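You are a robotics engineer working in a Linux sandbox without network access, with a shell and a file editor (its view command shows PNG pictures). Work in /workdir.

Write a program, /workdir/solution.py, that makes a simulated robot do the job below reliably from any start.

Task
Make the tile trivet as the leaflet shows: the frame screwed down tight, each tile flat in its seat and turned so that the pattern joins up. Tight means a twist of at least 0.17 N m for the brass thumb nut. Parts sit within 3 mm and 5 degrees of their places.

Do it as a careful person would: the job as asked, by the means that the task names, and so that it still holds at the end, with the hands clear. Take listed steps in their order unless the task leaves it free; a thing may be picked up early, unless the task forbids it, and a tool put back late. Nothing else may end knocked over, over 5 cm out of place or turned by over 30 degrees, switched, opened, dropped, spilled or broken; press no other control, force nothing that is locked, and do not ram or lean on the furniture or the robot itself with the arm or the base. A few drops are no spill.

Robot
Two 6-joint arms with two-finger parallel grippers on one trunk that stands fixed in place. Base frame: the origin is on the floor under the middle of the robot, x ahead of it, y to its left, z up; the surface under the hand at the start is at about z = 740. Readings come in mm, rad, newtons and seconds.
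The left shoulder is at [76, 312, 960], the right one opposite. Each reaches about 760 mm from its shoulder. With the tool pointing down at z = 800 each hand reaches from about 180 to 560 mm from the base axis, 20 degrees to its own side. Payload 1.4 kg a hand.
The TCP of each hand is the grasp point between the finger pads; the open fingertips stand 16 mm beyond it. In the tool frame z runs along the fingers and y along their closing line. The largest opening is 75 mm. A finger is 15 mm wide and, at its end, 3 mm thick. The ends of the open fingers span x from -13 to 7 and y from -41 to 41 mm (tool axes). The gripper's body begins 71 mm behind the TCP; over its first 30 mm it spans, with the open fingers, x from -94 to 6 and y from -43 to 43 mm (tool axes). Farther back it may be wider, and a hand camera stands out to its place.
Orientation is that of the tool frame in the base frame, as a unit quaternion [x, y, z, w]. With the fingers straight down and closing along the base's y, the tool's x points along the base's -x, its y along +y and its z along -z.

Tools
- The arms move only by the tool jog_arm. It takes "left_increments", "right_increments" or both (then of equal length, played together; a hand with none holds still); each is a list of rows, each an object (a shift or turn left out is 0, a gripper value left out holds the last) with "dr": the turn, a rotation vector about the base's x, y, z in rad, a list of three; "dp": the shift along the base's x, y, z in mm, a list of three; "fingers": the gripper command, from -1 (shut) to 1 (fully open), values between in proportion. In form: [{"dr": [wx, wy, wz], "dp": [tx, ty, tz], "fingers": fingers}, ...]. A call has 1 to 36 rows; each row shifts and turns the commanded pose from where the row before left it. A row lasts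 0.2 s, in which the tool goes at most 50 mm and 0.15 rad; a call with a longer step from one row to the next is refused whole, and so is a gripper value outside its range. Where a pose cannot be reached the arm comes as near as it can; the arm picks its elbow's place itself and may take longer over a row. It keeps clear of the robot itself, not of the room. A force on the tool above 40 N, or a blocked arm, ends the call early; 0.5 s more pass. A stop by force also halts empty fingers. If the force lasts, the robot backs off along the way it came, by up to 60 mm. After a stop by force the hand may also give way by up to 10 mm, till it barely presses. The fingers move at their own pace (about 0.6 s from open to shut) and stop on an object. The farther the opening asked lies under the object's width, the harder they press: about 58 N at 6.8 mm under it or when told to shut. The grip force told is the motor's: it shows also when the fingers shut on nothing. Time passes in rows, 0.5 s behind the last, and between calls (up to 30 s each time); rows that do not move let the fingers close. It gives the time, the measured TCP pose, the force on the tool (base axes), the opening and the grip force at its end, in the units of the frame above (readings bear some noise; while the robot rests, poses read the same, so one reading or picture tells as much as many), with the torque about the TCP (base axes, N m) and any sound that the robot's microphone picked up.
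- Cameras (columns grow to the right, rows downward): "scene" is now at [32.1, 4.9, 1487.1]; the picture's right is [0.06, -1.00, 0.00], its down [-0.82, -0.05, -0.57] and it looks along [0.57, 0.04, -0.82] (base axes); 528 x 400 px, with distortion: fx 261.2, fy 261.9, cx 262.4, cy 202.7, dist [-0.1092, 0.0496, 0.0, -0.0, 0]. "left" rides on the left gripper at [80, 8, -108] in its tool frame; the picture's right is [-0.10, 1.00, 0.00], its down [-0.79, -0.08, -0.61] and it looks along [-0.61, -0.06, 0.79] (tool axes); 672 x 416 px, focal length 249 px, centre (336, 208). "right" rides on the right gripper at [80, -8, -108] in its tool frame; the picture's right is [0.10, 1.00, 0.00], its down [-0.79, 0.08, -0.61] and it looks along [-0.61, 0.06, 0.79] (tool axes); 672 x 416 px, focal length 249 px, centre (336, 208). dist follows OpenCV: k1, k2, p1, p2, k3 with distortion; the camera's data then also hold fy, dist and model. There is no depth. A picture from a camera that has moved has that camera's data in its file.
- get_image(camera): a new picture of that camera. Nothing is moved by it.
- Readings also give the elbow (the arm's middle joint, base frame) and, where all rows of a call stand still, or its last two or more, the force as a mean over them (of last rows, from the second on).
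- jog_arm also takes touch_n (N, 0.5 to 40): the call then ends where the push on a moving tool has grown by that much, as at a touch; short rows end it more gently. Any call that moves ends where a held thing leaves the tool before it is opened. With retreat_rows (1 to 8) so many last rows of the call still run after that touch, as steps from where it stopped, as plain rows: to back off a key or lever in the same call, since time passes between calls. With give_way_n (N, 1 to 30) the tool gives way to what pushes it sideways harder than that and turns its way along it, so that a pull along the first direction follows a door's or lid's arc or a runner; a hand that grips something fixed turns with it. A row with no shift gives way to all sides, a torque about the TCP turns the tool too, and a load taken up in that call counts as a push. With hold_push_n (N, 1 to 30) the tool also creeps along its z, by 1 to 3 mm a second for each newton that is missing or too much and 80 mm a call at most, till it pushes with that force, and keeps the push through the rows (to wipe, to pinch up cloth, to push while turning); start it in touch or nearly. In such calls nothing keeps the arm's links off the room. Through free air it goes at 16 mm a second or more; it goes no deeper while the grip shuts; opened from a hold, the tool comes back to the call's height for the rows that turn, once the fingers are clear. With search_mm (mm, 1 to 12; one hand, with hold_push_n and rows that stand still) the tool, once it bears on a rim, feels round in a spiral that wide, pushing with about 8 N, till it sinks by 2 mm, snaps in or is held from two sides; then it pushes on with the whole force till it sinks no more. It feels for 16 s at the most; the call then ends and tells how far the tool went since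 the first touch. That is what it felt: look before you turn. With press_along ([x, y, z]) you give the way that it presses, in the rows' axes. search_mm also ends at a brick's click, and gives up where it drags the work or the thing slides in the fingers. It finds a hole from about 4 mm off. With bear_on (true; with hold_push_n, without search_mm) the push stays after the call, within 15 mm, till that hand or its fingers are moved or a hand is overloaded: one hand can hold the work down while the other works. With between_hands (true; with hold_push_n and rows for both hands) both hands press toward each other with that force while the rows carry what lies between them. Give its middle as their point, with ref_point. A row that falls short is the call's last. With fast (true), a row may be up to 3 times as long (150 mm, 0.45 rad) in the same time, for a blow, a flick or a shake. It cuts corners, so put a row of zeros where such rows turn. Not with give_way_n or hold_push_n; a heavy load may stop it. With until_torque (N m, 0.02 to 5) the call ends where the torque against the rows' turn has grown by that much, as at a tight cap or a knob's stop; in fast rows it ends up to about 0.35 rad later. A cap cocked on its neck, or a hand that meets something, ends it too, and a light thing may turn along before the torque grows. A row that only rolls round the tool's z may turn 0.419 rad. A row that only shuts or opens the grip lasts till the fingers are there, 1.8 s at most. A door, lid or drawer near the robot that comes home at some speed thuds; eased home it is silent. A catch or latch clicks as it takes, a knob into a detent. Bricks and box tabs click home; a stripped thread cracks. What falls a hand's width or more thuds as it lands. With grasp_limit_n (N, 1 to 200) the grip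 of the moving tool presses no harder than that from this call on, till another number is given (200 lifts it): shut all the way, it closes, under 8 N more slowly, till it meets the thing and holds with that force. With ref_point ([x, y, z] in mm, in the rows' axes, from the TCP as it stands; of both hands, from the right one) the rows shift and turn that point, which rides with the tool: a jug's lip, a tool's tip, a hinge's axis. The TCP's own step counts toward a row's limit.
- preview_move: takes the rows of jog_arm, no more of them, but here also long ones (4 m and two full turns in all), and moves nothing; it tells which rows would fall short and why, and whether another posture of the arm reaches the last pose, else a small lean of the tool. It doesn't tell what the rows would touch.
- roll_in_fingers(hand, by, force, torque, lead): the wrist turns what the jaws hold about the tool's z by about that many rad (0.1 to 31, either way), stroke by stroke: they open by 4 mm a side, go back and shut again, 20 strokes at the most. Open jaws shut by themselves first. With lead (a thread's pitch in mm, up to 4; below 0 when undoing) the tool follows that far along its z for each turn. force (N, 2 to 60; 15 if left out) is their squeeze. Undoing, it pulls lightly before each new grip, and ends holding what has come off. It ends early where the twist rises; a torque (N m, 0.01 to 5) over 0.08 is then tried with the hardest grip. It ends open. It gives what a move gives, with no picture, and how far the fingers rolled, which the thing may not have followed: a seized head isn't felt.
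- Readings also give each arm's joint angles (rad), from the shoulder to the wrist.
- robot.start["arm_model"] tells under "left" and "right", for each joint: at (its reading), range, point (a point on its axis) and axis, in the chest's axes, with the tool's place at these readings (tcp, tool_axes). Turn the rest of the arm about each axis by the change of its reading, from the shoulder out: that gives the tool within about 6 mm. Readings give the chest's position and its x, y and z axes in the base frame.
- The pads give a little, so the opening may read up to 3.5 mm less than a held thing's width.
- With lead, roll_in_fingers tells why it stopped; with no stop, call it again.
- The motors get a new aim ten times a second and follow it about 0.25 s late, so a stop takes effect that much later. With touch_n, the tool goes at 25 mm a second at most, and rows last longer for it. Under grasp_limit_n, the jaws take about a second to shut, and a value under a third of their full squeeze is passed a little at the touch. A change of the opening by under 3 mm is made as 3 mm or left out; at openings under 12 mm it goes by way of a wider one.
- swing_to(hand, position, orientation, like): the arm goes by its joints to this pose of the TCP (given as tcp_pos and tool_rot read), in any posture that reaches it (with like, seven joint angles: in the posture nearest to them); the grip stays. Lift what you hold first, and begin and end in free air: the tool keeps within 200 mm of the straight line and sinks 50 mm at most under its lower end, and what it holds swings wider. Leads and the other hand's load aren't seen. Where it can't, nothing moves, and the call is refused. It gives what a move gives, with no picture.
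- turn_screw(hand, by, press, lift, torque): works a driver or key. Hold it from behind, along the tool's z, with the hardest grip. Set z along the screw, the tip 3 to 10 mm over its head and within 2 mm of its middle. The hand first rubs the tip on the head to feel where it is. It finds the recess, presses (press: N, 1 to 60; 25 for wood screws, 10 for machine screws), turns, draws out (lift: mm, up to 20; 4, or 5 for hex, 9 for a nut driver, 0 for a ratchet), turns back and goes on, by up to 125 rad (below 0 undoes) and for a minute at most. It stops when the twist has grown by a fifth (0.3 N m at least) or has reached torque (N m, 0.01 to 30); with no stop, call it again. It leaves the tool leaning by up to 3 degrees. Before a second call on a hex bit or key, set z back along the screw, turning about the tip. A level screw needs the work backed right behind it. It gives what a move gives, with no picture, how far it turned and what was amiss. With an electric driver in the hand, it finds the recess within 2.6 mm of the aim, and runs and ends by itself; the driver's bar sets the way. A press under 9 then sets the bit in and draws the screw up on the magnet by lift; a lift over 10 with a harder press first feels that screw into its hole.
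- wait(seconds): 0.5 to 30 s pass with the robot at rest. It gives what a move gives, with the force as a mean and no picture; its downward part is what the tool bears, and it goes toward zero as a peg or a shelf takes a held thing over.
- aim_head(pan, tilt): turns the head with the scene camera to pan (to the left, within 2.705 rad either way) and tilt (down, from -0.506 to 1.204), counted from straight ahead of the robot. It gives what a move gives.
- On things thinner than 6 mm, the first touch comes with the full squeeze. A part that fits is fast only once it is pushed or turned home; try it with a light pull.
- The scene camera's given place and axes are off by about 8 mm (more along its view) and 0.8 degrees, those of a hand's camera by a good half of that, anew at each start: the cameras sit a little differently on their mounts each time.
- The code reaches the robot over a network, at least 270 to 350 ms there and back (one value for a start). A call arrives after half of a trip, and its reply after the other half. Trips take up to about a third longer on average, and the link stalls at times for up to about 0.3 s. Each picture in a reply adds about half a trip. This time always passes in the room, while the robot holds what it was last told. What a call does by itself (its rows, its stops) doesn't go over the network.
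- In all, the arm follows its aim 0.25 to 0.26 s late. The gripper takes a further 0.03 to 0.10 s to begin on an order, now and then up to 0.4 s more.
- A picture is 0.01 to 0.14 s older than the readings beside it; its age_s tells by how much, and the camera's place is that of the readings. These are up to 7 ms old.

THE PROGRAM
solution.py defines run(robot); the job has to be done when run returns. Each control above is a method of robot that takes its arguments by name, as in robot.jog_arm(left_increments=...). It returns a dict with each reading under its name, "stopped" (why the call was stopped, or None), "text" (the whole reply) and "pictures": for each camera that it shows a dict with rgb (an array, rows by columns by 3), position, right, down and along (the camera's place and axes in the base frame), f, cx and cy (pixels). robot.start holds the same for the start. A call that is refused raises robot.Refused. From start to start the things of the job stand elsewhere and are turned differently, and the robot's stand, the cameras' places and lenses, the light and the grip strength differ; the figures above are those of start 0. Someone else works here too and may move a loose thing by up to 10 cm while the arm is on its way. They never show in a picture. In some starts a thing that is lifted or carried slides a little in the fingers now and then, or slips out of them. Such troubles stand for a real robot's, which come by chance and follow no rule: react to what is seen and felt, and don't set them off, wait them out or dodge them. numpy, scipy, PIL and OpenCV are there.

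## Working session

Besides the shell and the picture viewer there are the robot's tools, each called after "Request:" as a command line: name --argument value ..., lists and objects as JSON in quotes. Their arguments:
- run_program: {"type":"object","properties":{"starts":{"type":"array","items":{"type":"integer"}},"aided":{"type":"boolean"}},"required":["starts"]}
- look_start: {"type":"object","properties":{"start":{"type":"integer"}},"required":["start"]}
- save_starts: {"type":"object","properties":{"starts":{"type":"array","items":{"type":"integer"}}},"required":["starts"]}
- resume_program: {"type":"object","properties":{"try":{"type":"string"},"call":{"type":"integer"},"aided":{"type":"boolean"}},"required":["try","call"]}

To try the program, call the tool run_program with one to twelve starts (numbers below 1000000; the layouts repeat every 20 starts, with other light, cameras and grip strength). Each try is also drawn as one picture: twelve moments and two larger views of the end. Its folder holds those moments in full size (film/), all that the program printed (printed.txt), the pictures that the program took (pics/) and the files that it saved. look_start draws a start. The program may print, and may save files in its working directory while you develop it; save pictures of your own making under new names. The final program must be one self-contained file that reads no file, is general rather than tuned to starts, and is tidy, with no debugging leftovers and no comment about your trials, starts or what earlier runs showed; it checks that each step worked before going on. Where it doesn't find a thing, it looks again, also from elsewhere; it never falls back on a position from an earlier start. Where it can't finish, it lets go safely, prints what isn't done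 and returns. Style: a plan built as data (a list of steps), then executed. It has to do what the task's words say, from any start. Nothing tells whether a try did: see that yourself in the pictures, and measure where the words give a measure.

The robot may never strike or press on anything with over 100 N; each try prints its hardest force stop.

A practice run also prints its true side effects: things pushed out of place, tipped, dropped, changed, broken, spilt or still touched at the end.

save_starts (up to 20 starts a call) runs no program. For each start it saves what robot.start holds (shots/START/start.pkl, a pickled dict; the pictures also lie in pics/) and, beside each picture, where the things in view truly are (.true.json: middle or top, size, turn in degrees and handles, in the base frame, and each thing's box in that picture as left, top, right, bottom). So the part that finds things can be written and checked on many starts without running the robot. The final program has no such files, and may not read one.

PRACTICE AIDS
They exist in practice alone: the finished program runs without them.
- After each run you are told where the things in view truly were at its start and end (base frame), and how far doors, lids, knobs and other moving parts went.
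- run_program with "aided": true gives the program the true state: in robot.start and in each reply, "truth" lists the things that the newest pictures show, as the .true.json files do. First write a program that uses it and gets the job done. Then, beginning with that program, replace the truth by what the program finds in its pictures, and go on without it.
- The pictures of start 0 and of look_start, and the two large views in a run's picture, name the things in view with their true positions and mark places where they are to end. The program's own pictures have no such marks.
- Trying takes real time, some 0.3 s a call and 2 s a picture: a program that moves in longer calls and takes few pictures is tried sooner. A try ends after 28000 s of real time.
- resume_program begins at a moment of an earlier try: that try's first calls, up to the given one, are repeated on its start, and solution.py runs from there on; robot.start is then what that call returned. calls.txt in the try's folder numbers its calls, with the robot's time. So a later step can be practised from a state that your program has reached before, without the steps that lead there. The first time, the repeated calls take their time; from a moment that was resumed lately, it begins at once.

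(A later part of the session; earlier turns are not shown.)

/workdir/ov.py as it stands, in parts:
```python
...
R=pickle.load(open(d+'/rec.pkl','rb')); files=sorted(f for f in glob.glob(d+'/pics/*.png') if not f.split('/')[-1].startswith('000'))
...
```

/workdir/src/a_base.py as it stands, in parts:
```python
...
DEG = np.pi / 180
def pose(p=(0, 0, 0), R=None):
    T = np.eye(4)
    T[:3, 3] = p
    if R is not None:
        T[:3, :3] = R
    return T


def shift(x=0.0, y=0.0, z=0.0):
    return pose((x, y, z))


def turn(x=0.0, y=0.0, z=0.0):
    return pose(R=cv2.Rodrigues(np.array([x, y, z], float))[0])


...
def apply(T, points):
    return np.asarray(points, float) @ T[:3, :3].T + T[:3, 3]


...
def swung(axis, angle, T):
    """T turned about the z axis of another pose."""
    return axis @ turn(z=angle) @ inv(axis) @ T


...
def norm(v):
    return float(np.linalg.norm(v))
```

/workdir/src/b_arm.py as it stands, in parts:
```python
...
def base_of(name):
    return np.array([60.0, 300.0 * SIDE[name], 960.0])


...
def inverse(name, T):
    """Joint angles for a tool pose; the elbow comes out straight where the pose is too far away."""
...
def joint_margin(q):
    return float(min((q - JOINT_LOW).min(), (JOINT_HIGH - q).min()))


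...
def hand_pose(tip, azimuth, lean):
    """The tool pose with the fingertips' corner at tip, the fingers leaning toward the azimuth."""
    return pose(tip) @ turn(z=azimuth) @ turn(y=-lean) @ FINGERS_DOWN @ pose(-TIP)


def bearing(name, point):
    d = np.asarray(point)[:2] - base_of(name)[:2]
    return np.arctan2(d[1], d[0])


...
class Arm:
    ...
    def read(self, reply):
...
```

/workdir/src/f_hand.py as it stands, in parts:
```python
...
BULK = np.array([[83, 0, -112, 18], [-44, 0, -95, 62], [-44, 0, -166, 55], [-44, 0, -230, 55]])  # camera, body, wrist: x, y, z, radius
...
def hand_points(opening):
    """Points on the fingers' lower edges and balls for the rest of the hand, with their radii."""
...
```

```bash
cd /workdir; cat src/j_work.py src/k_run.py; cat devlib.py e1.py e2.py build.py
```

```text
# ---------------------------------------------------------------- picking up and putting down

HOVER = 45.0
NUT_OPENING = 42.0
TWIST = 0.25  # N m at which a stroke ends; the pads slip on a nut before its thread can strip


def tip_tolerance(goal, mm, up):
    return tolerance(np.eye(4), (mm, mm, up), (2.5, 2.5, 2))


class Handler(Bench):
    """Carries parts about."""

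    def free_spots(self, part, around):
        """Places on the bare table with room for a part and a hand, the nearest to a point first."""
        others = Obstacles([part_box(other) for other in self.parts if other is not part] + fixture_boxes(self.board)[1:])
        spots = np.array([(x, y, TABLE_Z + 6) for x in (330, 290) for y in range(-420, 421, 60)], float)
        spots = spots[others.distances(spots) > part.kind.size[1] / 2 + 35]
        return sorted(spots[:, :2], key=lambda point: norm(point - around))

    def stops(self, part, spots):
        """The options for setting a part down at these places, turned every way."""
        kind, obstacles = part.kind, self.obstacles(part)
        places = [pose((*point, TABLE_Z + kind.size[2] / 2)) @ turn(z=angle)
                  for point in spots for angle in np.arange(0, kind.period - 1e-6, np.pi / 4)]
        return [options(self.hands, kind, T, obstacles) for T in places]

    def ways_to_take(self, part):
        return options(self.hands, part.kind, self.resting(part.kind, part.T), self.obstacles(part))

    def take(self, part, choose):
        """Picks a part up for the move that choose finds for it, choosing anew after a close look."""
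        move = choose(part)
        for _ in range(4):
            if move.hand is None:
                raise Trouble(f"no hand can take the {part.kind.name}")
            hand, planned = move.hand, move.start @ move.grip.tool
            log("TAKE", part.kind.name, describe(move))  # DEV
            self.give_room(hand)
            hand.travel(shift(z=HOVER) @ planned, move.grip.opening)
            self.inspect(hand, part)
            move = choose(part)
            if move.hand is hand and norm(gap(move.start @ move.grip.tool, planned)[:3]) < 30:
                break
        else:
            raise Trouble(f"the {part.kind.name} keeps being somewhere else")
        log("  with", describe(move), show(gap(part.T, np.eye(4))))  # DEV
        grip, part.T = move.grip, pose(part.T[:3, 3], move.start[:3, :3])
        hand.travel(part.T @ shift(z=part.kind.size[2] + 3) @ grip.tool, grip.opening, over=False)
        for height, mm, up in ((part.kind.size[2] + 1, 2.5, 3), (0, 2, 0.7), (0, 2, 0.7), (0, 2, 0.8), (0, 2.5, 1)):
            before = part.T
            self.inspect(hand, part)
            if norm(gap(part.T, before)[:3]) > 12:
                raise Trouble(f"the {part.kind.name} has been moved")
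            goal, weight = part.T @ shift(z=height) @ grip.tool, tip_tolerance(part.T, mm, up)
            log("  tip off", show(gap(hand.tool @ pose(TIP), goal @ pose(TIP))))  # DEV
            if hand.miss(goal, pose(TIP), weight) < 1:
                if not height:
                    break
                goal = part.T @ grip.tool
            if norm(gap(goal, hand.tool)[:3]) > 7:
                hand.reach(goal, step=6)
            else:
                hand.settle(goal, weight, tries=2)
        hand.set_fingers(0, rows=4)
        log("  closed", hand.opening, hand.reply[hand.name + "_finger_force"])  # DEV
        hand.held, hand.hold = part, inv(hand.tool) @ part.T
        hand.hold[1, 3] = inv(grip.tool)[1, 3]
        if hand.opening < min(grip.width, part.kind.size[1]) - 7:
            raise Trouble(f"the fingers missed the {part.kind.name}")
        hand.reach(shift(z=16) @ hand.tool, step=6)
        self.see_held(hand, hand.look(), anew=True)
        log("  hold off", show(gap(hand.hold, inv(grip.tool))), hand.opening)  # DEV
        return move

    def give_room(self, hand):
        for other in self.hands:
            if other is not hand:
                other.park()

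    def let_go(self, hand, room):
        """Opens by so much beyond the part and lifts the fingers off it."""
        part = hand.held
        part.T, hand.held = hand.tool @ hand.hold, None
        hand.set_fingers(min(hand.opening + 2 + room, FULL_OPENING), rows=4)
        hand.reach(shift(z=25) @ hand.tool, step=7)

    def set_down(self, hand, place):
        hand.travel(shift(z=6) @ place @ inv(hand.hold))
        self.see_held(hand, hand.look())
        hand.reach(shift(z=-1) @ place @ inv(hand.hold), step=4)
        self.let_go(hand, 10)


# ---------------------------------------------------------------- fitting parts


def seat_tolerance(kind, place, mm, up):
    if kind in RAILS:
        return tolerance(place, (mm, mm, up), (4, 0.7, mm * 0.5))
    return tolerance(place, (mm, mm, up), (1.8, 1.8, 30 if kind is NUT else mm * 1.3))


def height_over(kind, at):
    """How far the highest bearing point of a part is above its seat, given its pose in the seat's frame."""
    points = [(-STUD, 0, 0), (STUD, 0, 0)] if kind in RAILS else [(0, 0, 0)] if kind is NUT else np.c_[SIGNS, np.zeros(4)] * 25
    return apply(at, points - np.array([0, 0, kind.size[2] / 2]))[:, 2].max() + kind.size[2] / 2


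class Fitter(Handler):
    """Brings parts into their seats, watching part and base in the same picture."""

    def sight(self, hand, place):
        """Where the place (in the base's frame) is now, and the held part's pose in the place's frame."""
        view = hand.look()
        self.see_held(hand, view)
        T = self.see_board(hand, view, [(inv(hand.mount) @ hand.hold, hand.held.kind.faces)]) @ place
        log("  at", show(gap(inv(T) @ hand.tool @ hand.hold, np.eye(4))), "hold", show(gap(hand.hold, np.eye(4))[:3]), hand.q[2].round(2))  # DEV
        return T, inv(T) @ hand.tool @ hand.hold

    def line_up(self, hand, place, aim, mm, above=2.7, up=1.8, tries=14):
        """Nudges the held part onto the arc along which the shoulder alone lowers it to the aim."""
        for left in range(tries, -1, -1):
            T, _ = self.sight(hand, place)
            fall = hand.fall(hand.hold) if above else np.eye(6)[2]
            shear = np.eye(6) - np.outer(fall - np.eye(6)[2], np.eye(6)[2])
            goal = moved(T @ inv(place) @ aim, fall * above) @ inv(hand.hold)
            weight = seat_tolerance(hand.held.kind, T, mm, up) @ shear
            log("     miss", (weight @ gap(goal @ hand.hold, hand.tool @ hand.hold)).round(1))  # DEV
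            if hand.miss(goal, hand.hold, weight) < 1 + 0.06 * (tries - left) or not left:
                return T
            if hand.margin(goal) < -0.03:
                raise Trouble(f"the {hand.held.kind.name} has turned in the fingers")
            if np.abs(hand.joints_for(goal) - hand.q).max() > 0.07:
                hand.reach(goal, step=6)
            else:
                hand.nudge(hand.best_step(goal, hand.hold, weight))

    def pass_gate(self, hand, place, aim, mm):
        """Lowers the held part through a narrow place, swaying it where it bears on the rim."""
        kind = hand.held.kind
        level = height_over(kind, inv(place) @ aim)
        for _ in range(4):
            T = self.line_up(hand, place, aim, mm)
            hand.sink(height_over(kind, inv(T) @ hand.tool @ hand.hold) - level + 4.5)
            for sway in (2, 4, 0):
                T, at = self.sight(hand, place)
                if height_over(kind, at) < level - min(2.2, 0.55 * level):
                    return
                if not sway or norm(gap(place @ at, aim)[:2]) > 3.5:
                    break
                log("  wiggle")  # DEV
                hand.wiggle(1.5, sway)
            log("  not in")  # DEV
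            hand.sink(-7)
        raise Trouble(f"the {kind.name} does not go in")

    def bottom_out(self, hand, place, height):
        """Brings a part that is guided already down to a height over its seat, as far as it will go."""
        for sway in (0, 0, 2, 3):
            T, at = self.sight(hand, place)
            left = height_over(hand.held.kind, at) - height
            if left < 1.3:
                return
            if sway:
                hand.wiggle(1.5, sway)
            elif left > 4:
                hand.reach(T @ shift(z=height - 1) @ inv(hand.hold), step=4)
            else:
                hand.sink(left + 1.5)

    def insert(self, hand, seat, place, grip):
        part, kind = hand.held, seat.kind
        entry = seat.gates[0].over(place)
        tip, _ = min(tipped(kind), key=lambda way: way[1] + reach_cost(hand, self.board @ entry @ way[0] @ inv(hand.hold)))
        drop = 0 if kind is NUT else min(7.0, drop_height(self.obstacles(part), self.board @ place @ inv(hand.hold), grip))
        log("INSERT", seat.name, "drop", drop, "slant", tilt_of(tip) / DEG)  # DEV
        hand.travel(self.board @ shift(z=9) @ entry @ tip @ inv(hand.hold))
        for gate in seat.gates:
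            if gate.height > drop + 1.5:
                self.pass_gate(hand, place, gate.over(place) @ tip, gate.room)
            else:
                self.line_up(hand, place, shift(3 * gate.x, 3 * gate.y, drop + 0.5) @ place, gate.room, above=0, up=1)
                break
        else:
            if tilt_of(tip) < 7 * DEG:
                self.bottom_out(hand, place, max(drop, seat.stop))
        self.let_go(hand, 5)
        self.check(hand, part, seat, place)

    def check(self, hand, part, seat, place):
        """Looks at a part in its seat, and gives how far it stands above it."""
        view = hand.look()
        expected = shift(z=seat.stop if not part.seat else 0) @ place
        board = self.see_board(hand, view, [(inv(view.camera) @ hand.board @ expected, part.kind.faces)], part)
        found = self.see_part(hand, view, part.kind, board @ expected, (0.7, 0.7, 3), (3, 3, 1), COARSE, without=part)
        trace(hand, view, "seated", found)  # DEV
        at = inv(board @ place) @ view.camera @ found.T
        log("  seated", show(gap(at, np.eye(4))), "height", round(height_over(part.kind, at), 1), round(found.agree, 2), truth_near(board @ place))  # DEV
        part.T, part.seat = self.board @ place @ shift(*at[:2, 3]) @ turn(z=yaw_of(at)), seat
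        return height_over(part.kind, at)

    def install(self, seat):
        kind = seat.kind
        for _ in range(4):
            there = options(self.hands, kind, self.board @ seat.T, self.obstacles(), seated=True)
            known_stops = functools.cache(lambda part: self.stops(part, self.free_spots(part, (330, 0))[:3]))

            def choose(part):
                return first_move(self.hands, kind, self.ways_to_take(part), there, lambda: known_stops(part))

            part = min(self.loose(kind), key=lambda part: choose(part).cost + 3 * part.failures)
            move = self.take(part, choose)
            if move.final:
                return self.insert(move.hand, seat, inv(self.board) @ move.end, move.grip)
            self.set_down(move.hand, move.end)

    # ------------------------------------------------------------ screwing

    def nut_height(self, hand, part, height):
        view, place = hand.look(), part.seat.T
        guess = self.board if hand.board is None else hand.board
        board = self.see_board(hand, view, [(inv(view.camera) @ guess @ place @ shift(z=height), NUT.faces)], part)
        found = self.see_part(hand, view, NUT, board @ place @ shift(z=height), (0.4, 0.4, 2), (3, 3, 1), COARSE, without=part)
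        trace(hand, view, "nut", found)  # DEV
        log("  nut", (inv(board @ place) @ view.camera @ found.T)[:3, 3].round(2).tolist(), round(found.agree, 2), truth_near(board @ place))  # DEV
        if found.agree < 0.5:
            raise Trouble(f"the {part.seat.name} is not on its stud")
        return (inv(board @ place) @ view.camera @ found.T)[2, 3]

    def tighten(self, seat):
        """Screws a nut down stroke by stroke, till it stands on the frame and the twist has stopped the hand twice."""
        part = next(part for part in self.parts if part.seat is seat)
        hand, tool = screwing_grip(self.hands, self.board @ seat.T)
        back, fore = stroke_ends(hand, self.board @ seat.T, tool)
        middle, height, stops = inv(self.board @ seat.T) @ tool, THREAD, 0
        log("TIGHTEN", seat.name, hand.name, round(back / DEG), round(fore / DEG), "lean", round(tilt_of(tool @ FINGERS_DOWN) / DEG))  # DEV

        def grip_at(angle):
            return (self.board if hand.board is None else hand.board) @ seat.T @ shift(z=height) @ turn(z=angle) @ middle

        self.give_room(hand)
        hand.travel(shift(z=16) @ grip_at(back), NUT_OPENING)
        height = self.nut_height(hand, part, height)
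        hand.reach(grip_at(back), step=6)
        for _ in range(int(14 * 2 * np.pi / (back - fore))):
            height = self.nut_height(hand, part, height)
            hand.settle(grip_at(back), tip_tolerance(self.board, 2.5, 1.8), tries=3)
            log("  tip off", show(gap(hand.tool @ pose(TIP), grip_at(back) @ pose(TIP))))  # DEV
            turned, stopped = hand.twist(hand.board @ seat.T, fore - back, TWIST)
            log("  turned", round(turned / DEG), stopped, hand.opening)  # DEV
            stops = stops + 1 if stopped and height < 0.9 and (not stops or abs(turned) < 30 * DEG) else 0
            hand.set_fingers(NUT_OPENING, rows=2)
            if stops == 3:
                break
            hand.follow([hand.joints_for(grip_at(angle)) for angle in eased(back + turned, back, 0.125)])
            hand.command += 0.6 * (hand.q - hand.command)
        hand.reach(shift(z=22) @ hand.tool, step=7)
        hand.take_command()
        if stops < 3:
            raise Trouble(f"the {seat.name} does not come tight")

def run(robot):
    pass

import pickle, time, traceback
np.set_printoptions(precision=1,suppress=True,linewidth=200)
class Rec:
    """dev only: records calls"""
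    me=None
    def __init__(s,r): s.r=r; s.start=r.start; s.Refused=r.Refused; s.calls=[]; s.t=0; s.n=0; s.truth=r.start.get('truth'); s.lines=[]; s.traces=[]; s.moves=[]; Rec.me=s
    def __getattr__(s,name):
        def f(**k):
            try: o=getattr(s.r,name)(**k)
            except s.Refused as e: s.calls.append((name,k,str(e))); log('REFUSED',name,str(e)[:200]); raise
            s.n+=1; s.t=o.get('time_s',s.t)
            if o.get('pictures') and 'truth' in o: s.truth=o['truth']
            if o.get('stopped'): log('STOPPED',o['stopped'])
            c=dict(o)
            if o.get('pictures'): c['pictures']={n:{a:b for a,b in p.items() if a!='rgb'} for n,p in o['pictures'].items()}
            s.calls.append((name,k,c))
            return o
        return f
    def save(s):
        open('log.txt','w').write('\n'.join(s.lines)+'\n')
        st=dict(s.start); st['pictures']={n:{a:b for a,b in p.items() if a!='rgb'} for n,p in st['pictures'].items()}
        pickle.dump(dict(start=st,calls=s.calls,traces=s.traces,moves=s.moves),open('rec.pkl','wb'))
def log(*a):
    r=Rec.me
    if r: r.lines.append(f'{r.n:4d} {r.t:5.0f} '+' '.join(str(x) for x in a))
def show(d):
    d=np.array(d,float); d[3:]/=DEG
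    return '['+' '.join(f'{x:.1f}' for x in d[:3])+(' | '+' '.join(f'{x:.1f}' for x in d[3:]) if len(d)>3 else '')+']'
def trace(hand,view,what,f):
    r=Rec.me
    if r: r.traces.append(dict(n=r.n,hand=hand.name,what=what,T=f.T,cov=f.cov,agree=f.agree,px=None if f.points is None else view.project(apply(f.T,f.points)).astype(np.float16),hits=f.hits,q=hand.q,camera=view.camera,mount=hand.mount,opening=hand.opening))
    if f.agree<.7: log('  weak',what,round(f.agree,2),f.count)
def describe(m):
    if m.hand is None: return 'NONE'
    t=m.grip.tool; side=np.arcsin(t[2,1])/DEG; lean=np.arctan2(-t[2,0],-t[2,2])/DEG
    return f"{m.hand.name} lean{lean:.0f} side{side:.0f} az{yaw_of(m.start@t@FINGERS_DOWN)/DEG:.0f} tip{apply(t,TIP)}"+(' rough' if m.grip.rough else '')+(' final' if m.final else f' to {m.end[:2,3]}')+f" cost{m.cost:.1f}"
_send=Arm.send
def _logged(self,c,*a,**k):
    q0=self.q.copy(); e=self.boost.copy(); _send(self,c,*a,**k)
    if Rec.me: Rec.me.moves.append((Rec.me.n,self.name,q0,np.array(c),self.q.copy(),e))
Arm.send=_logged
_run=run
def run(robot):
    r=Rec(robot); t0=time.process_time()
    try: (globals().get('experiment') or _run)(r)
    except Exception: log(traceback.format_exc()); print(traceback.format_exc()[-700:])
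    finally: log('cpu',round(time.process_time()-t0)); r.save(); print('calls',r.n,'time',r.t,'cpu',round(time.process_time()-t0))
KINDS={k.name:k for k in (LIGHT_RAIL,DARK_RAIL,NUT)+TILES}
def checkpoint(job,tag=''):
    r=Rec.me; log('CHECKPOINT',r.n,tag)
    st=dict(board=job.board,scene_camera=job.scene_camera,parts=[(p.kind.name,p.T,p.seat.name if p.seat else None,p.failures) for p in job.parts],
      hands=[dict({k:v for k,v in vars(h).items() if k not in('robot','reply','held','sightings')},held=job.parts.index(h.held) if h.held else None) for h in job.hands])
    pickle.dump(st,open(f'state{r.n}.pkl','wb'))
def restore(job):
    import base64
    st=pickle.loads(base64.b64decode(STATE)); seats={s.name:s for s in SEATS}
    job.board,job.scene_camera=st['board'],st['scene_camera']
    job.parts=[Part(KINDS[k],T,seats.get(s),f) for k,T,s,f in st['parts']]
    for h,d in zip(job.hands,st['hands']):
        vars(h).update(d); h.held=None if d['held'] is None else job.parts[d['held']]
def resumed(cls,robot):
    full=dict(FIRST); full.update({k:v for k,v in robot.start.items() if k!='pictures'}); robot.start=full
    for p in full['pictures'].values(): p['rgb']=np.zeros((4,4,3))
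    job=cls(robot); restore(job); return job
def truth_near(T):
    r=Rec.me
    if not r or not r.truth: return ''
    t=min((t for t in r.truth if 'base' not in t['name'] and 'board' not in t['name']),key=lambda t:norm(np.array(t['centre'])-T[:3,3]+[8,8,0]))
    return f"true {t['name'][:6]} {t['centre']} yaw{t['yaw']} tilt{t['tilt']}"

def experiment(robot):
    job=Fitter(robot)
    for h in job.hands: h.take_command()
    job.find_board()
    for h in job.hands:
        job.give_room(h); job.calibrate(h)
    job.find_parts(); checkpoint(job)
    for seat in SEATS[:4]: job.install(seat); checkpoint(job,seat.name)
    job.scene_view()

def experiment(robot):
    job=resumed(Fitter,robot)
    for seat in NUT_SEATS:
        job.install(seat); checkpoint(job,seat.name)
        job.tighten(seat); checkpoint(job,seat.name+' tight')
    for seat in TILE_SEATS:
        job.install(seat); checkpoint(job,seat.name)
    job.scene_view()
import sys,glob
# build.py final | dev [experiment.py]
src=''.join(('\n' if i else '')+open(f).read() for i,f in enumerate(sorted(glob.glob('src/*.py'))))
if sys.argv[1]=='final': src=''.join(l for l in src.splitlines(True) if not l.rstrip().endswith('# DEV'))
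else: src+=''.join(open(f).read() for f in sys.argv[2:])+open('devlib.py').read()
import os
if os.environ.get('RESUME'):
    import base64,pickle
    d,n=os.environ['RESUME'].split(':'); d=glob.glob('runs/'+d)[0]
    first=pickle.load(open(d+'/rec.pkl','rb'))['start']
    src+='import base64\nSTATE=%r\nFIRST=pickle.loads(base64.b64decode(%r))\n'%(base64.b64encode(open(f'{d}/state{n}.pkl','rb').read()),base64.b64encode(pickle.dumps(first)))
compile(src,'solution.py','exec'); open('solution.py','w').write(src); print(len(src.splitlines()),'lines')
```

```bash
cd /workdir; ls runs | tail -12; cut -c1-170 runs/022_start0/log.txt | tail -120; cat zoom.py ov.py
```

```text
013_start11
013_start13
013_start3
014_start0
015_start0
016_start0
017_start0
018_start0
019_start0
020_start0
021_start0
022_start0
 136   534      load [-5.5, -0.1, -0.1] [-0.12, 0.36, 0.06]
 137   535   turned -104 False 22.6
 140   541   nut [0.75, -1.34, 3.27] 0.98 true brass  [623.0, 117.0, 781.0] yaw-100.0 tilt0
 141   544   tip off [-2.1 2.3 -0.9 | 0.9 0.0 0.1]
 143   551      load [-6.4, -0.3, 0.1] [-0.03, 0.19, 0.07]
 144   552   turned -105 False 22.3
 147   559   nut [0.67, -1.38, 2.93] 0.99 true brass  [623.0, 117.0, 780.0] yaw156.0 tilt0
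 147   559   tip off [-0.2 -0.6 0.7 | 0.0 -0.0 0.2]
 149   566      load [-6.3, -0.7, -0.8] [-0.07, 0.24, 0.05]
 150   567   turned -105 False 22.6
 153   574   nut [0.46, -1.09, 2.66] 0.94 true brass  [623.0, 117.0, 780.0] yaw53.0 tilt0
 154   576   tip off [1.2 -1.4 1.7 | -1.9 0.7 -0.2]
 156   583      load [-5.9, 0.3, 0.1] [-0.15, 0.26, 0.08]
 157   584   turned -105 False 22.3
 160   591   nut [0.67, -1.51, 2.32] 0.95 true brass  [623.0, 117.0, 780.0] yaw-51.0 tilt0
 160   591   tip off [-1.1 0.1 0.3 | -0.1 0.0 -0.4]
 162   599      load [-6.3, -0.9, 0.5] [-0.11, 0.31, 0.08]
 163   600   turned -104 False 22.6
 166   607   nut [0.5, -1.7, 2.13] 0.96 true brass  [623.0, 117.0, 779.0] yaw-155.0 tilt0
 167   609   tip off [-1.5 0.6 -0.2 | 1.6 -0.5 0.1]
 169   616      load [-7.5, 0.3, 0.5] [-0.11, 0.02, 0.08]
 170   617   turned -105 False 22.6
 173   624   nut [0.54, -1.63, 1.81] 0.94 true brass  [623.0, 117.0, 779.0] yaw101.0 tilt0
 173   624   tip off [-0.5 -0.3 0.6 | -0.2 0.2 0.1]
 175   631      load [-6.0, -0.4, 0.2] [-0.08, 0.28, 0.08]
 176   632   turned -104 False 22.6
 179   639   nut [0.65, -1.55, 1.43] 0.91 true brass  [623.0, 117.0, 779.0] yaw-2.0 tilt0
 180   642   tip off [0.8 -0.5 0.9 | -1.8 0.6 -0.1]
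 182   649      load [-0.9, -1.2, 0.9] [-0.13, 0.36, 0.08]
 183   650   turned -104 False 22.6
 186   656   nut [0.69, -1.68, 1.27] 0.89 true brass  [623.0, 117.0, 779.0] yaw-105.0 tilt0
 187   659   tip off [-0.1 -0.9 1.7 | -1.1 0.6 0.1]
 189   665      load [-6.8, -0.4, 0.5] [-0.11, 0.32, 0.12]
 190   666   turned -104 False 22.6
 193   673   nut [0.67, -1.6, 0.91] 0.95 true brass  [623.0, 117.0, 778.0] yaw152.0 tilt0
 194   676   tip off [-0.1 -0.2 -1.7 | 1.6 -0.9 0.3]
 196   682      load [-6.1, 0.5, 0.0] [-0.14, 0.46, 0.11]
 197   683   turned -105 False 22.6
 200   690   nut [0.63, -1.57, 0.56] 0.91 true brass  [623.0, 118.0, 778.0] yaw48.0 tilt0
 200   690   tip off [-0.8 0.2 -0.3 | 0.1 0.4 0.2]
 202   698      load [-5.5, -0.6, -0.5] [-0.09, 0.33, 0.09]
 203   699   turned -105 False 22.6
 206   706   nut [0.7, -1.55, 0.35] 0.92 true brass  [623.0, 118.0, 778.0] yaw-56.0 tilt0
 206   706   tip off [-1.2 -0.3 -0.3 | -0.0 0.1 0.0]
 208   713      load [-4.7, -1.0, 0.2] [-0.05, 0.31, 0.08]
 209   714   turned -105 False 22.6
 212   722   nut [0.89, -1.37, -0.17] 0.88 true brass  [623.0, 118.0, 777.0] yaw-160.0 tilt0
 214   726   tip off [-1.2 0.3 0.5 | -2.0 1.1 -0.3]
 216   733      load [-2.9, -0.7, 0.2] [-0.05, 0.29, 0.07]
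 217   734   turned -105 False 22.6
 220   741   nut [0.6, -1.62, -0.15] 0.97 true brass  [623.0, 118.0, 777.0] yaw95.0 tilt0
 222   745   tip off [-1.4 -1.0 -1.0 | -0.1 0.1 -0.2]
 224   754 STOPPED stopped in row 16 (left hand): the torque grew by the amount asked; the commanded pose is now the measured one
 224   754   turned -91 True 22.6
 227   760   nut [0.77, -1.55, -0.47] 0.93 true brass  [623.0, 117.0, 777.0] yaw5.0 tilt0
 228   762   tip off [-1.3 1.4 -1.6 | 1.5 -0.1 1.2]
 230   765 STOPPED stopped in row 3 (left hand): the torque grew by the amount asked; the commanded pose is now the measured one
 230   765   turned -4 True 22.3
 233   769   nut [1.0, -1.38, -0.62] 0.9 true brass  [623.0, 117.0, 777.0] yaw4.0 tilt0
 235   773   tip off [1.6 1.5 1.8 | 0.0 0.2 1.4]
 237   776 STOPPED stopped in row 4 (left hand): the torque grew by the amount asked; the commanded pose is now the measured one
 237   776   turned -8 True 22.3
 240   781 CHECKPOINT 240 far left nut tight
 240   781 TAKE thumb nut right lean33 side0 az-15 tip[-1.6  0.  -2.5] final cost4.0
 243   791   with right lean33 side0 az-15 tip[-1.6  0.  -2.5] final cost4.0 [521.9 -407.5 753.5 | -0.0 -0.0 0.0]
 245   794   tip off [1.2 3.8 2.5 | -0.1 -0.3 0.6]
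 247   796   tip off [-0.3 -2.8 19.5 | -0.1 -0.3 -0.1]
 249   798   tip off [-3.8 -2.1 -1.7 | 0.1 0.5 -0.0]
 251   800   tip off [0.3 0.2 -0.1 | 0.0 -0.4 0.2]
 252   803   closed 22.3 58.2
 254   805   hold off [0.2 -0.1 -0.2 | 0.2 0.4 0.1] 22.3
 254   805 INSERT far right nut drop 0 slant 0.0
 256   812   at [-4.0 -3.3 16.5 | 0.1 0.7 -0.6] hold [3.4 -0.0 14.5] 0.9
 256   812      miss [ 8.6  4.3 -2.5 -0.1 -0.8  0. ]
 258   814   at [0.1 -0.1 11.5 | 0.3 -0.2 2.3] hold [3.5 -0.1 14.6] 0.89
 258   814      miss [ 0.8  0.1  0.3 -0.2 -0.  -0.1]
 260   816   at [-0.3 -0.1 9.1 | 0.3 -0.1 2.3] hold [3.5 -0.1 14.6] 0.89
 260   816   wiggle
 263   822   at [0.7 -1.2 5.6 | -0.1 -0.2 2.6] hold [3.5 0.0 14.6] 0.9
 264   822   at [0.7 -1.2 5.6 | -0.1 -0.2 2.6] hold [3.5 0.0 14.6] 0.9
 267   828   seated [0.0 -1.4 6.0 | 0.0 -0.1 -0.0] height 6.0 0.98 true brass  [624.0, -65.0, 783.0] yaw108.0 tilt0
 267   828 CHECKPOINT 267 far right nut
 267   828 TIGHTEN far right nut right 50 -50 lean 40
 269   832   nut [0.25, 1.09, 4.94] 0.97 true brass  [624.0, -65.0, 783.0] yaw108.0 tilt0
 271   835   nut [-0.18, 1.19, 5.0] 0.97 true brass  [624.0, -65.0, 783.0] yaw108.0 tilt0
 272   837   tip off [-0.1 0.5 1.5 | 0.2 -0.3 0.1]
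 274   844      load [-3.3, -0.7, 2.0] [0.05, 0.03, 0.08]
 275   845   turned -99 False 22.6
 278   851   nut [0.28, 0.89, 4.86] 0.96 true brass  [624.0, -65.0, 783.0] yaw8.0 tilt0
 281   857   tip off [2.1 -0.7 5.7 | 0.3 -0.1 -0.1]
 283   862      load [-7.6, -4.0, 2.7] [0.01, 0.05, 0.09]
 284   863   turned -100 False 22.9
 287   870   board again 0.27
 287   870   nut [0.02, 1.11, 4.84] 0.99 true brass  [624.0, -65.0, 782.0] yaw-90.0 tilt0
 290   875   tip off [2.5 0.5 7.4 | 0.9 -0.7 0.1]
 291   876 STOPPED stopped in row 1 (right hand): the held thing left the tool; the commanded pose is now the measured one
 291   876 Traceback (most recent call last):
  File "solution.py", line 1835, in run
    try: (globals().get('experiment') or _run)(r)
         ~~~~~~~~~~~~~~~~~~~~~~~~~~~~~~~~~~~~~^^^
  File "solution.py", line 1786, in experiment
    job.tighten(seat); checkpoint(job,seat.name+' tight')
    ~~~~~~~~~~~^^^^^^
  File "solution.py", line 1765, in tighten
    turned, stopped = hand.twist(hand.board @ seat.T, fore - back, TWIST)
                      ~~~~~~~~~~^^^^^^^^^^^^^^^^^^^^^^^^^^^^^^^^^^^^^^^^^
  File "solution.py", line 315, in twist
    self.set_fingers(0, rows=1)
    ~~~~~~~~~~~~~~~~^^^^^^^^^^^
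  File "solution.py", line 359, in set_fingers
    self.send([self.command] * rows, {0: opening}, **options)
    ~~~~~~~~~^^^^^^^^^^^^^^^^^^^^^^^^^^^^^^^^^^^^^^^^^^^^^^^^
  File "solution.py", line 1829, in _logged
    q0=self.q.copy(); e=self.boost.copy(); _send(self,c,*a,**k)
                                           ~~~~~^^^^^^^^^^^^^^^
  File "solution.py", line 246, in send
    raise Stopped(f"the {self.name} arm was {self.reply['stopped']}")
<run_path>.Stopped: the right arm was stopped in row 1 (right hand): the held thing left the tool; the commanded pose is now the measured one

 291   876 cpu 13
# zoom.py run what half scale cols n... : crops centred on the fitted thing
import os
exec(open('off.py').read())
r=Run(sys.argv[1]); what=sys.argv[2]; half=float(sys.argv[3]); size=int(sys.argv[4]); cols=int(sys.argv[5]); ims=[]
for t in r.traces:
    if t['what']==what and (len(sys.argv)<7 or str(t['n']) in sys.argv[6:]):
        v=r.view(t['n'],t); c=v.project(t['T'][:3,3]); h=half*249/t['T'][2,3]; k=size/2/h
        M=np.array([[k,0,size/2-k*c[0]],[0,k,size/2-k*c[1]]]); im=cv2.warpAffine(v.rgb,M,(size,size),flags=cv2.INTER_LANCZOS4)
        im=np.ascontiguousarray((255*(im.clip(0,255)/255)**.75)[...,::-1].astype(np.uint8))
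        if os.environ.get('PTS') and t['px'] is not None:
            for p,hh in zip(t['px'].astype(float),t['hits']): cv2.circle(im,tuple(int(x) for x in M@[*p,1]),1,(0,220,0) if hh else (0,0,255),-1)
        cv2.putText(im,f"{t['n']} {t['agree']:.2f}",(3,14),0,.5,(0,0,255),1); ims.append(im)
while len(ims)%cols: ims.append(ims[0]*0)
cv2.imwrite('v/o.png',np.vstack([np.hstack(ims[i:i+cols]) for i in range(0,len(ims),cols)]))
# ov.py run cols scale crop|- n1 n2 ... : pictures of calls with fitted edge points
import sys,glob,pickle,cv2,numpy as np
d=glob.glob(f'runs/{sys.argv[1]}*')[0]; cols=int(sys.argv[2]); sc=float(sys.argv[3]); crop=[0,0,672,290] if sys.argv[4]=='-' else [int(v) for v in sys.argv[4].split(',')]
R=pickle.load(open(d+'/rec.pkl','rb')); files=sorted(f for f in glob.glob(d+'/pics/*.png') if not f.split('/')[-1].startswith('000'))
files.sort(key=lambda f:int(f.split('/')[-1].split('_')[0]))
ns=[i+1 for i,c in enumerate([c for c in R['calls'] if isinstance(c[2],dict)]) if c[0]=='get_image']; F=dict(zip(ns,files[len(files)-len(ns):])); ims=[]
for a in sys.argv[5:]:
    plain=a.endswith('p'); n=int(a.rstrip('p')); n=min(F,key=lambda k:abs(k-n))
    im=cv2.resize(cv2.imread(F[n])[crop[1]:crop[3],crop[0]:crop[2]],None,fx=sc,fy=sc,interpolation=cv2.INTER_CUBIC if sc>=1 else cv2.INTER_AREA); txt=str(n)
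    for t in R['traces']:
        if t['n']==n and t['px'] is not None:
            txt+=f" {t['what']}{t['agree']:.2f}"
            if not plain:
              for p,h in zip(t['px'].astype(float),t['hits']): cv2.circle(im,(int((p[0]-crop[0]+.5)*sc),int((p[1]-crop[1]+.5)*sc)),1 if sc>1.4 else 0,((255,120,0) if t['what']=='board' else (0,220,0)) if h else (0,0,255),-1)
    cv2.putText(im,txt,(3,14),0,.5,(0,0,255),1); ims.append(im)
h=max(i.shape[0] for i in ims); w=max(i.shape[1] for i in ims); ims=[np.pad(i,((0,h-i.shape[0]),(0,w-i.shape[1]),(0,0))) for i in ims]
while len(ims)%cols: ims.append(ims[0]*0)
cv2.imwrite('v/o.png',np.vstack([np.hstack(ims[i:i+cols]) for i in range(0,len(ims),cols)]))
```

```bash
cd /workdir; cat off.py hdr.py; cat > mv.py <<'E'
import sys
exec(open('off.py').read())
import glob,pickle
d=glob.glob(f'runs/{sys.argv[1]}*')[0]; R=pickle.load(open(d+'/rec.pkl','rb')); a,b=int(sys.argv[2]),int(sys.argv[3])
np.set_printoptions(precision=0,suppress=True,linewidth=200)
calls=[c for c in R['calls'] if isinstance(c[2],dict)]
for n,h,q0,c,q1,e in R['moves']:
    if a<=n<=b:
        r=calls[n-1][2]
        print(n,h,len(c),'q1',(q1*1000).round(),'dq',((q1-q0)*1000).round(),'first-q0',((c[0]-q0)*1000).round(),'last-q1',((c[-1]-q1)*1000).round(),'F',r[h+'_contact_force'],r[h+'_opening'])
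E
python3 mv.py 022 268 291; python3 ov.py 022 3 1 180,40,520,290 271 278 287
```

```text
# offline access to a run's pictures
exec(open('/workdir/hdr.py').read())
import glob
class Run:
    def __init__(s,name):
        s.d=d=glob.glob(f'/workdir/runs/{name}')[0]; s.R=R=pickle.load(open(d+'/rec.pkl','rb'))
        files=sorted((f for f in glob.glob(d+'/pics/*.png') if not f.split('/')[-1].startswith('000')),key=lambda f:int(f.split('/')[-1].split('_')[0]))
        s.calls=[c for c in R['calls'] if isinstance(c[2],dict)]
        ns=[i+1 for i,c in enumerate(s.calls) if c[0]=='get_image']; s.F=dict(zip(ns,files[len(files)-len(ns):])); s.traces=R['traces']
    def view(s,n,t=None):
        c=s.calls[n-1]; p=dict(c[2]['pictures'][c[1]['camera']]); p['rgb']=cv2.imread(s.F[n])[...,::-1]
        v=make_view(p)
        t=t or next((t for t in s.traces if t['n']==n),None)
        if t:
            v.camera=t['camera']; v.clear[BODY_ROW:]=False; fingers=np.zeros(v.clear.shape,np.uint8)
            for points in finger_points(t['opening']):
                cv2.fillConvexPoly(fingers,np.int32(np.rint(cv2.convexHull(np.float32(v.project(apply(inv(t['mount']),points)))))),1)
            v.clear&=cv2.dilate(fingers,np.ones((3,3)))==0
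        return v
    def at(s,n): return {t['what']:t for t in s.traces if t['n']==n}
import glob as _g
for _f in sorted(_g.glob('/workdir/src/*.py')): exec(compile(open(_f).read(),_f,'exec'))
import pickle,json,sys
np.set_printoptions(precision=2,suppress=True,linewidth=170)
exec(compile(open('/workdir/devlib.py').read(),'/workdir/devlib.py','exec'))
268 right 13 q1 [ 278. 1274.  550.  841.  606. -862.] dq [ -87.  184. -309.  281.  453. -688.] first-q0 [  0. -48. -25.  33.   0.   0.] last-q1 [ -2.   9. -28.  12.   7.  -8.] F [-4.7, -1.3, -0.1] 42.5
270 right 7 q1 [ 278. 1315.  509.  829.  605. -870.] dq [ -1.  42. -41. -13.  -1.  -8.] first-q0 [ -6.  47. -29. -26.  -1. -17.] last-q1 [-2. -3.  7.  4.  1. -3.] F [-3.2, -0.5, -0.1] 42.5
272 right 2 q1 [ 274. 1310.  517.  830.  606. -876.] dq [-4. -6.  7.  2.  1. -6.] first-q0 [-21.   0.   0.  45. -34. -25.] last-q1 [ 0.  6. -7.  4. -4.  3.] F [-6.1, 0.2, -0.1] 42.5
273 right 1 q1 [ 274. 1315.  506.  838.  608. -875.] dq [  0.   6. -11.   7.   2.   1.] first-q0 [ 0.  6. -7.  4. -4.  3.] last-q1 [-0. -0.  4. -4. -6.  2.] F [5.1, 1.2, 2.8] 22.6
274 right 17 q1 [ 501. 1281.  582.  790. -525.  822.] dq [  226.   -35.    77.   -47. -1133.  1697.] first-q0 [  14. -107.  139. -120.  -47.   73.] last-q1 [  2.  52. -44.  24. -28.  25.] F [-3.3, -0.7, 2.0] 22.6
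275 right 1 q1 [ 499. 1267.  609.  772. -525.  820.] dq [ -2. -14.  27. -19.  -0.  -2.] first-q0 [0. 0. 0. 0. 0. 0.] last-q1 [  2.  14. -27.  19.   0.   2.] F [5.1, 4.6, 2.5] 22.6
276 right 2 q1 [ 501. 1258.  625.  762. -525.  819.] dq [ 1. -8. 15. -9.  1. -0.] first-q0 [  2.  14. -27.  19.   0.   2.] last-q1 [  0.  22. -42.  28.  -0.   3.] F [-1.5, -1.0, -0.7] 41.5
277 right 19 q1 [ 271. 1307.  492.  827.  619. -878.] dq [ -229.    48.  -133.    65.  1143. -1697.] first-q0 [ -24.  -77.   83. -100.   55.  -75.] last-q1 [  2.  21.  -9.  24. -15.   4.] F [-6.6, -2.1, -1.0] 41.5
279 right 4 q1 [ 271. 1355.  458.  857.  625. -876.] dq [ -0.  48. -34.  29.   6.   3.] first-q0 [ 0. 58.  0. 26. 22. 19.] last-q1 [  0. -26.  34. -25.  -3.   3.] F [-4.5, -1.2, -1.0] 41.5
280 right 4 q1 [ 274. 1375.  429.  910.  608. -876.] dq [  3.  19. -29.  53. -16.  -0.] first-q0 [ 13. -59.   0.   0. -40.   0.] last-q1 [  3. -32.  29. -53.  -4.   0.] F [3.6, -0.4, -0.7] 41.5
281 right 4 q1 [ 273. 1360.  405.  887.  610. -872.] dq [ -1. -15. -25. -23.   2.   4.] first-q0 [  0. -64.   0. -61.  25.  15.] last-q1 [  1.  -2.  25. -14.   4.  -2.] F [2.2, 1.7, 0.1] 41.5
282 right 1 q1 [ 272. 1359.  436.  876.  613. -872.] dq [ -1.  -1.  31. -11.   3.  -1.] first-q0 [  1.  -2.  25. -14.   4.  -2.] last-q1 [ 2. -1. -6. -3.  1. -2.] F [4.9, 0.2, 2.1] 22.9
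283 right 17 q1 [ 499. 1211.  744.  683. -502.  840.] dq [  227.  -148.   309.  -193. -1115.  1712.] first-q0 [  14. -121.  169. -136.  -46.   74.] last-q1 [   6.  101. -144.   80.  -37.   21.] F [-7.6, -4.0, 2.7] 22.9
284 right 1 q1 [ 497. 1187.  791.  644. -502.  840.] dq [ -2. -24.  46. -39.   0.   1.] first-q0 [0. 0. 0. 0. 0. 0.] last-q1 [  2.  24. -46.  39.  -0.  -1.] F [5.6, 3.1, 4.6] 22.9
285 right 2 q1 [ 497. 1184.  806.  639. -502.  839.] dq [-0. -2. 15. -5. -0. -1.] first-q0 [  2.  24. -46.  39.  -0.  -1.] last-q1 [  2.  26. -61.  44.  -0.   1.] F [0.9, 1.7, 0.7] 41.9
286 right 19 q1 [ 276. 1347.  463.  852.  618. -872.] dq [ -221.   162.  -343.   213.  1120. -1711.] first-q0 [ -17.   95. -156.   82.   29.  -87.] last-q1 [  1. -10.  10.  -6. -13.   1.] F [-1.5, 0.2, 1.3] 41.9
288 right 4 q1 [ 274. 1311.  503.  827.  603. -873.] dq [ -2. -36.  40. -25. -15.  -0.] first-q0 [  0. -65.   0. -30. -29.  15.] last-q1 [  2.  17. -40.  17.   5.   3.] F [-6.9, -0.9, -0.2] 41.9
289 right 2 q1 [ 272. 1318.  504.  820.  613. -867.] dq [-1.  7.  1. -7.  9.  6.] first-q0 [  0.   0.   0. -57.  61.  30.] last-q1 [ 1. -7. -1. -6.  4. -1.] F [-3.2, -0.9, 0.3] 41.9
290 right 2 q1 [ 273. 1307.  485.  826.  618. -869.] dq [  0. -11. -20.   5.   5.  -2.] first-q0 [  0. -76.   0. -48.  46. -22.] last-q1 [ -0.   3.  20. -11.   1.   1.] F [2.2, 1.1, 0.8] 41.9
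```

View /workdir/v/o.png

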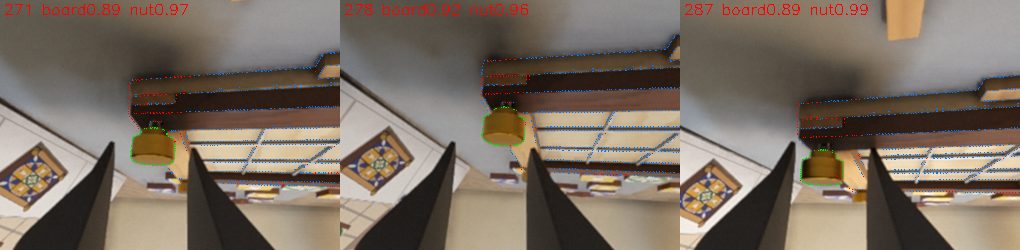

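```bash
cd /workdir; cat > t4.py <<'E'
exec(open('off.py').read())
for name,yb,sx,sy in [('right',75,1,-1),('left',75,1,-1),('right',25,1,-1),('right',-25,1,-1),('right',-75,1,-1),('right',75,-1,-1),('right',-75,-1,-1)]:
    stud=shift(533+91*sx,yb+91*sy,757+19)
    out=[]
    for lean in (0,12,24,33,40,44,48,52):
        tool=pose(stud[:3,3])@turn(z=bearing(name,stud[:,3]))@hand_pose((-6*max(0,1-lean/45),0,-2.5),0,lean*DEG)
        r=[]
        for lim in (0.55,0.7,0.85):
            ok=[a for a in range(0,120,2) if inverse(name,swung(stud,a*DEG,tool))[2]>lim and joint_margin(inverse(name,swung(stud,a*DEG,tool)))>0.12]
            r.append(2*max(ok) if ok else 0)
        pts,rad=hand_points(42.0)
        out.append(f"{lean}:{r} q2={inverse(name,tool)[2]:.2f}")
    print(name,yb,sx,round(norm(stud[:2,3]-base_of(name)[:2])),' '.join(out))
for lean in (40,44,48,52,56):
    tool=shift(0,0,776)@hand_pose((0,0,-2.5),0,lean*DEG); p=apply(tool,BULK[:,:3]); print(lean,(p[:,2]-BULK[:,3]).round(),p[:,0].round())
E
python3 t4.py
```

```text
right 75 1 631 0:[0, 0, 0] q2=0.24 12:[0, 0, 0] q2=0.24 24:[0, 0, 0] q2=0.24 33:[0, 0, 0] q2=0.37 40:[68, 56, 32] q2=0.93 44:[84, 76, 60] q2=1.09 48:[92, 88, 76] q2=1.22 52:[100, 96, 88] q2=1.34
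left 75 1 646 0:[0, 0, 0] q2=0.24 12:[0, 0, 0] q2=0.24 24:[0, 0, 0] q2=0.24 33:[0, 0, 0] q2=0.24 40:[40, 16, 0] q2=0.73 44:[64, 56, 36] q2=0.94 48:[80, 72, 60] q2=1.09 52:[92, 84, 72] q2=1.22
right 25 1 611 0:[0, 0, 0] q2=0.24 12:[0, 0, 0] q2=0.24 24:[0, 0, 0] q2=0.24 33:[60, 44, 0] q2=0.82 40:[92, 84, 72] q2=1.14 44:[104, 96, 88] q2=1.27 48:[112, 104, 96] q2=1.38 52:[116, 112, 104] q2=1.48
right -25 1 593 0:[0, 0, 0] q2=0.24 12:[0, 0, 0] q2=0.24 24:[0, 0, 0] q2=0.24 33:[92, 80, 60] q2=1.02 40:[112, 104, 92] q2=1.28 44:[116, 112, 104] q2=1.40 48:[124, 116, 108] q2=1.50 52:[124, 120, 116] q2=1.60
right -75 1 580 0:[0, 0, 0] q2=0.24 12:[0, 0, 0] q2=0.24 24:[52, 0, 0] q2=0.70 33:[108, 100, 84] q2=1.15 40:[124, 116, 108] q2=1.38 44:[128, 120, 112] q2=1.49 48:[132, 128, 120] q2=1.59 52:[132, 128, 124] q2=1.68
right 75 -1 476 0:[228, 228, 228] q2=0.66 12:[220, 220, 220] q2=1.24 24:[208, 208, 208] q2=1.61 33:[200, 200, 200] q2=1.83 40:[192, 192, 192] q2=1.99 44:[188, 188, 188] q2=2.07 48:[184, 184, 184] q2=2.14 52:[176, 176, 176] q2=2.21
right -75 -1 405 0:[232, 232, 232] q2=1.38 12:[220, 220, 220] q2=1.71 24:[208, 208, 208] q2=1.99 33:[196, 196, 196] q2=2.19 40:[188, 188, 188] q2=2.32 44:[184, 184, 184] q2=2.39 48:[176, 176, 176] q2=2.46 52:[172, 172, 172] q2=2.53
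40 [804. 829. 890. 939.] [-141.  -33.  -79. -120.]
44 [794. 826. 884. 930.] [-144.  -41.  -90. -135.]
48 [784. 823. 877. 920.] [-147.  -49. -102. -149.]
52 [774. 819. 870. 909.] [-148.  -57. -113. -163.]
56 [763. 815. 862. 898.] [-149.  -64. -123. -176.]
```

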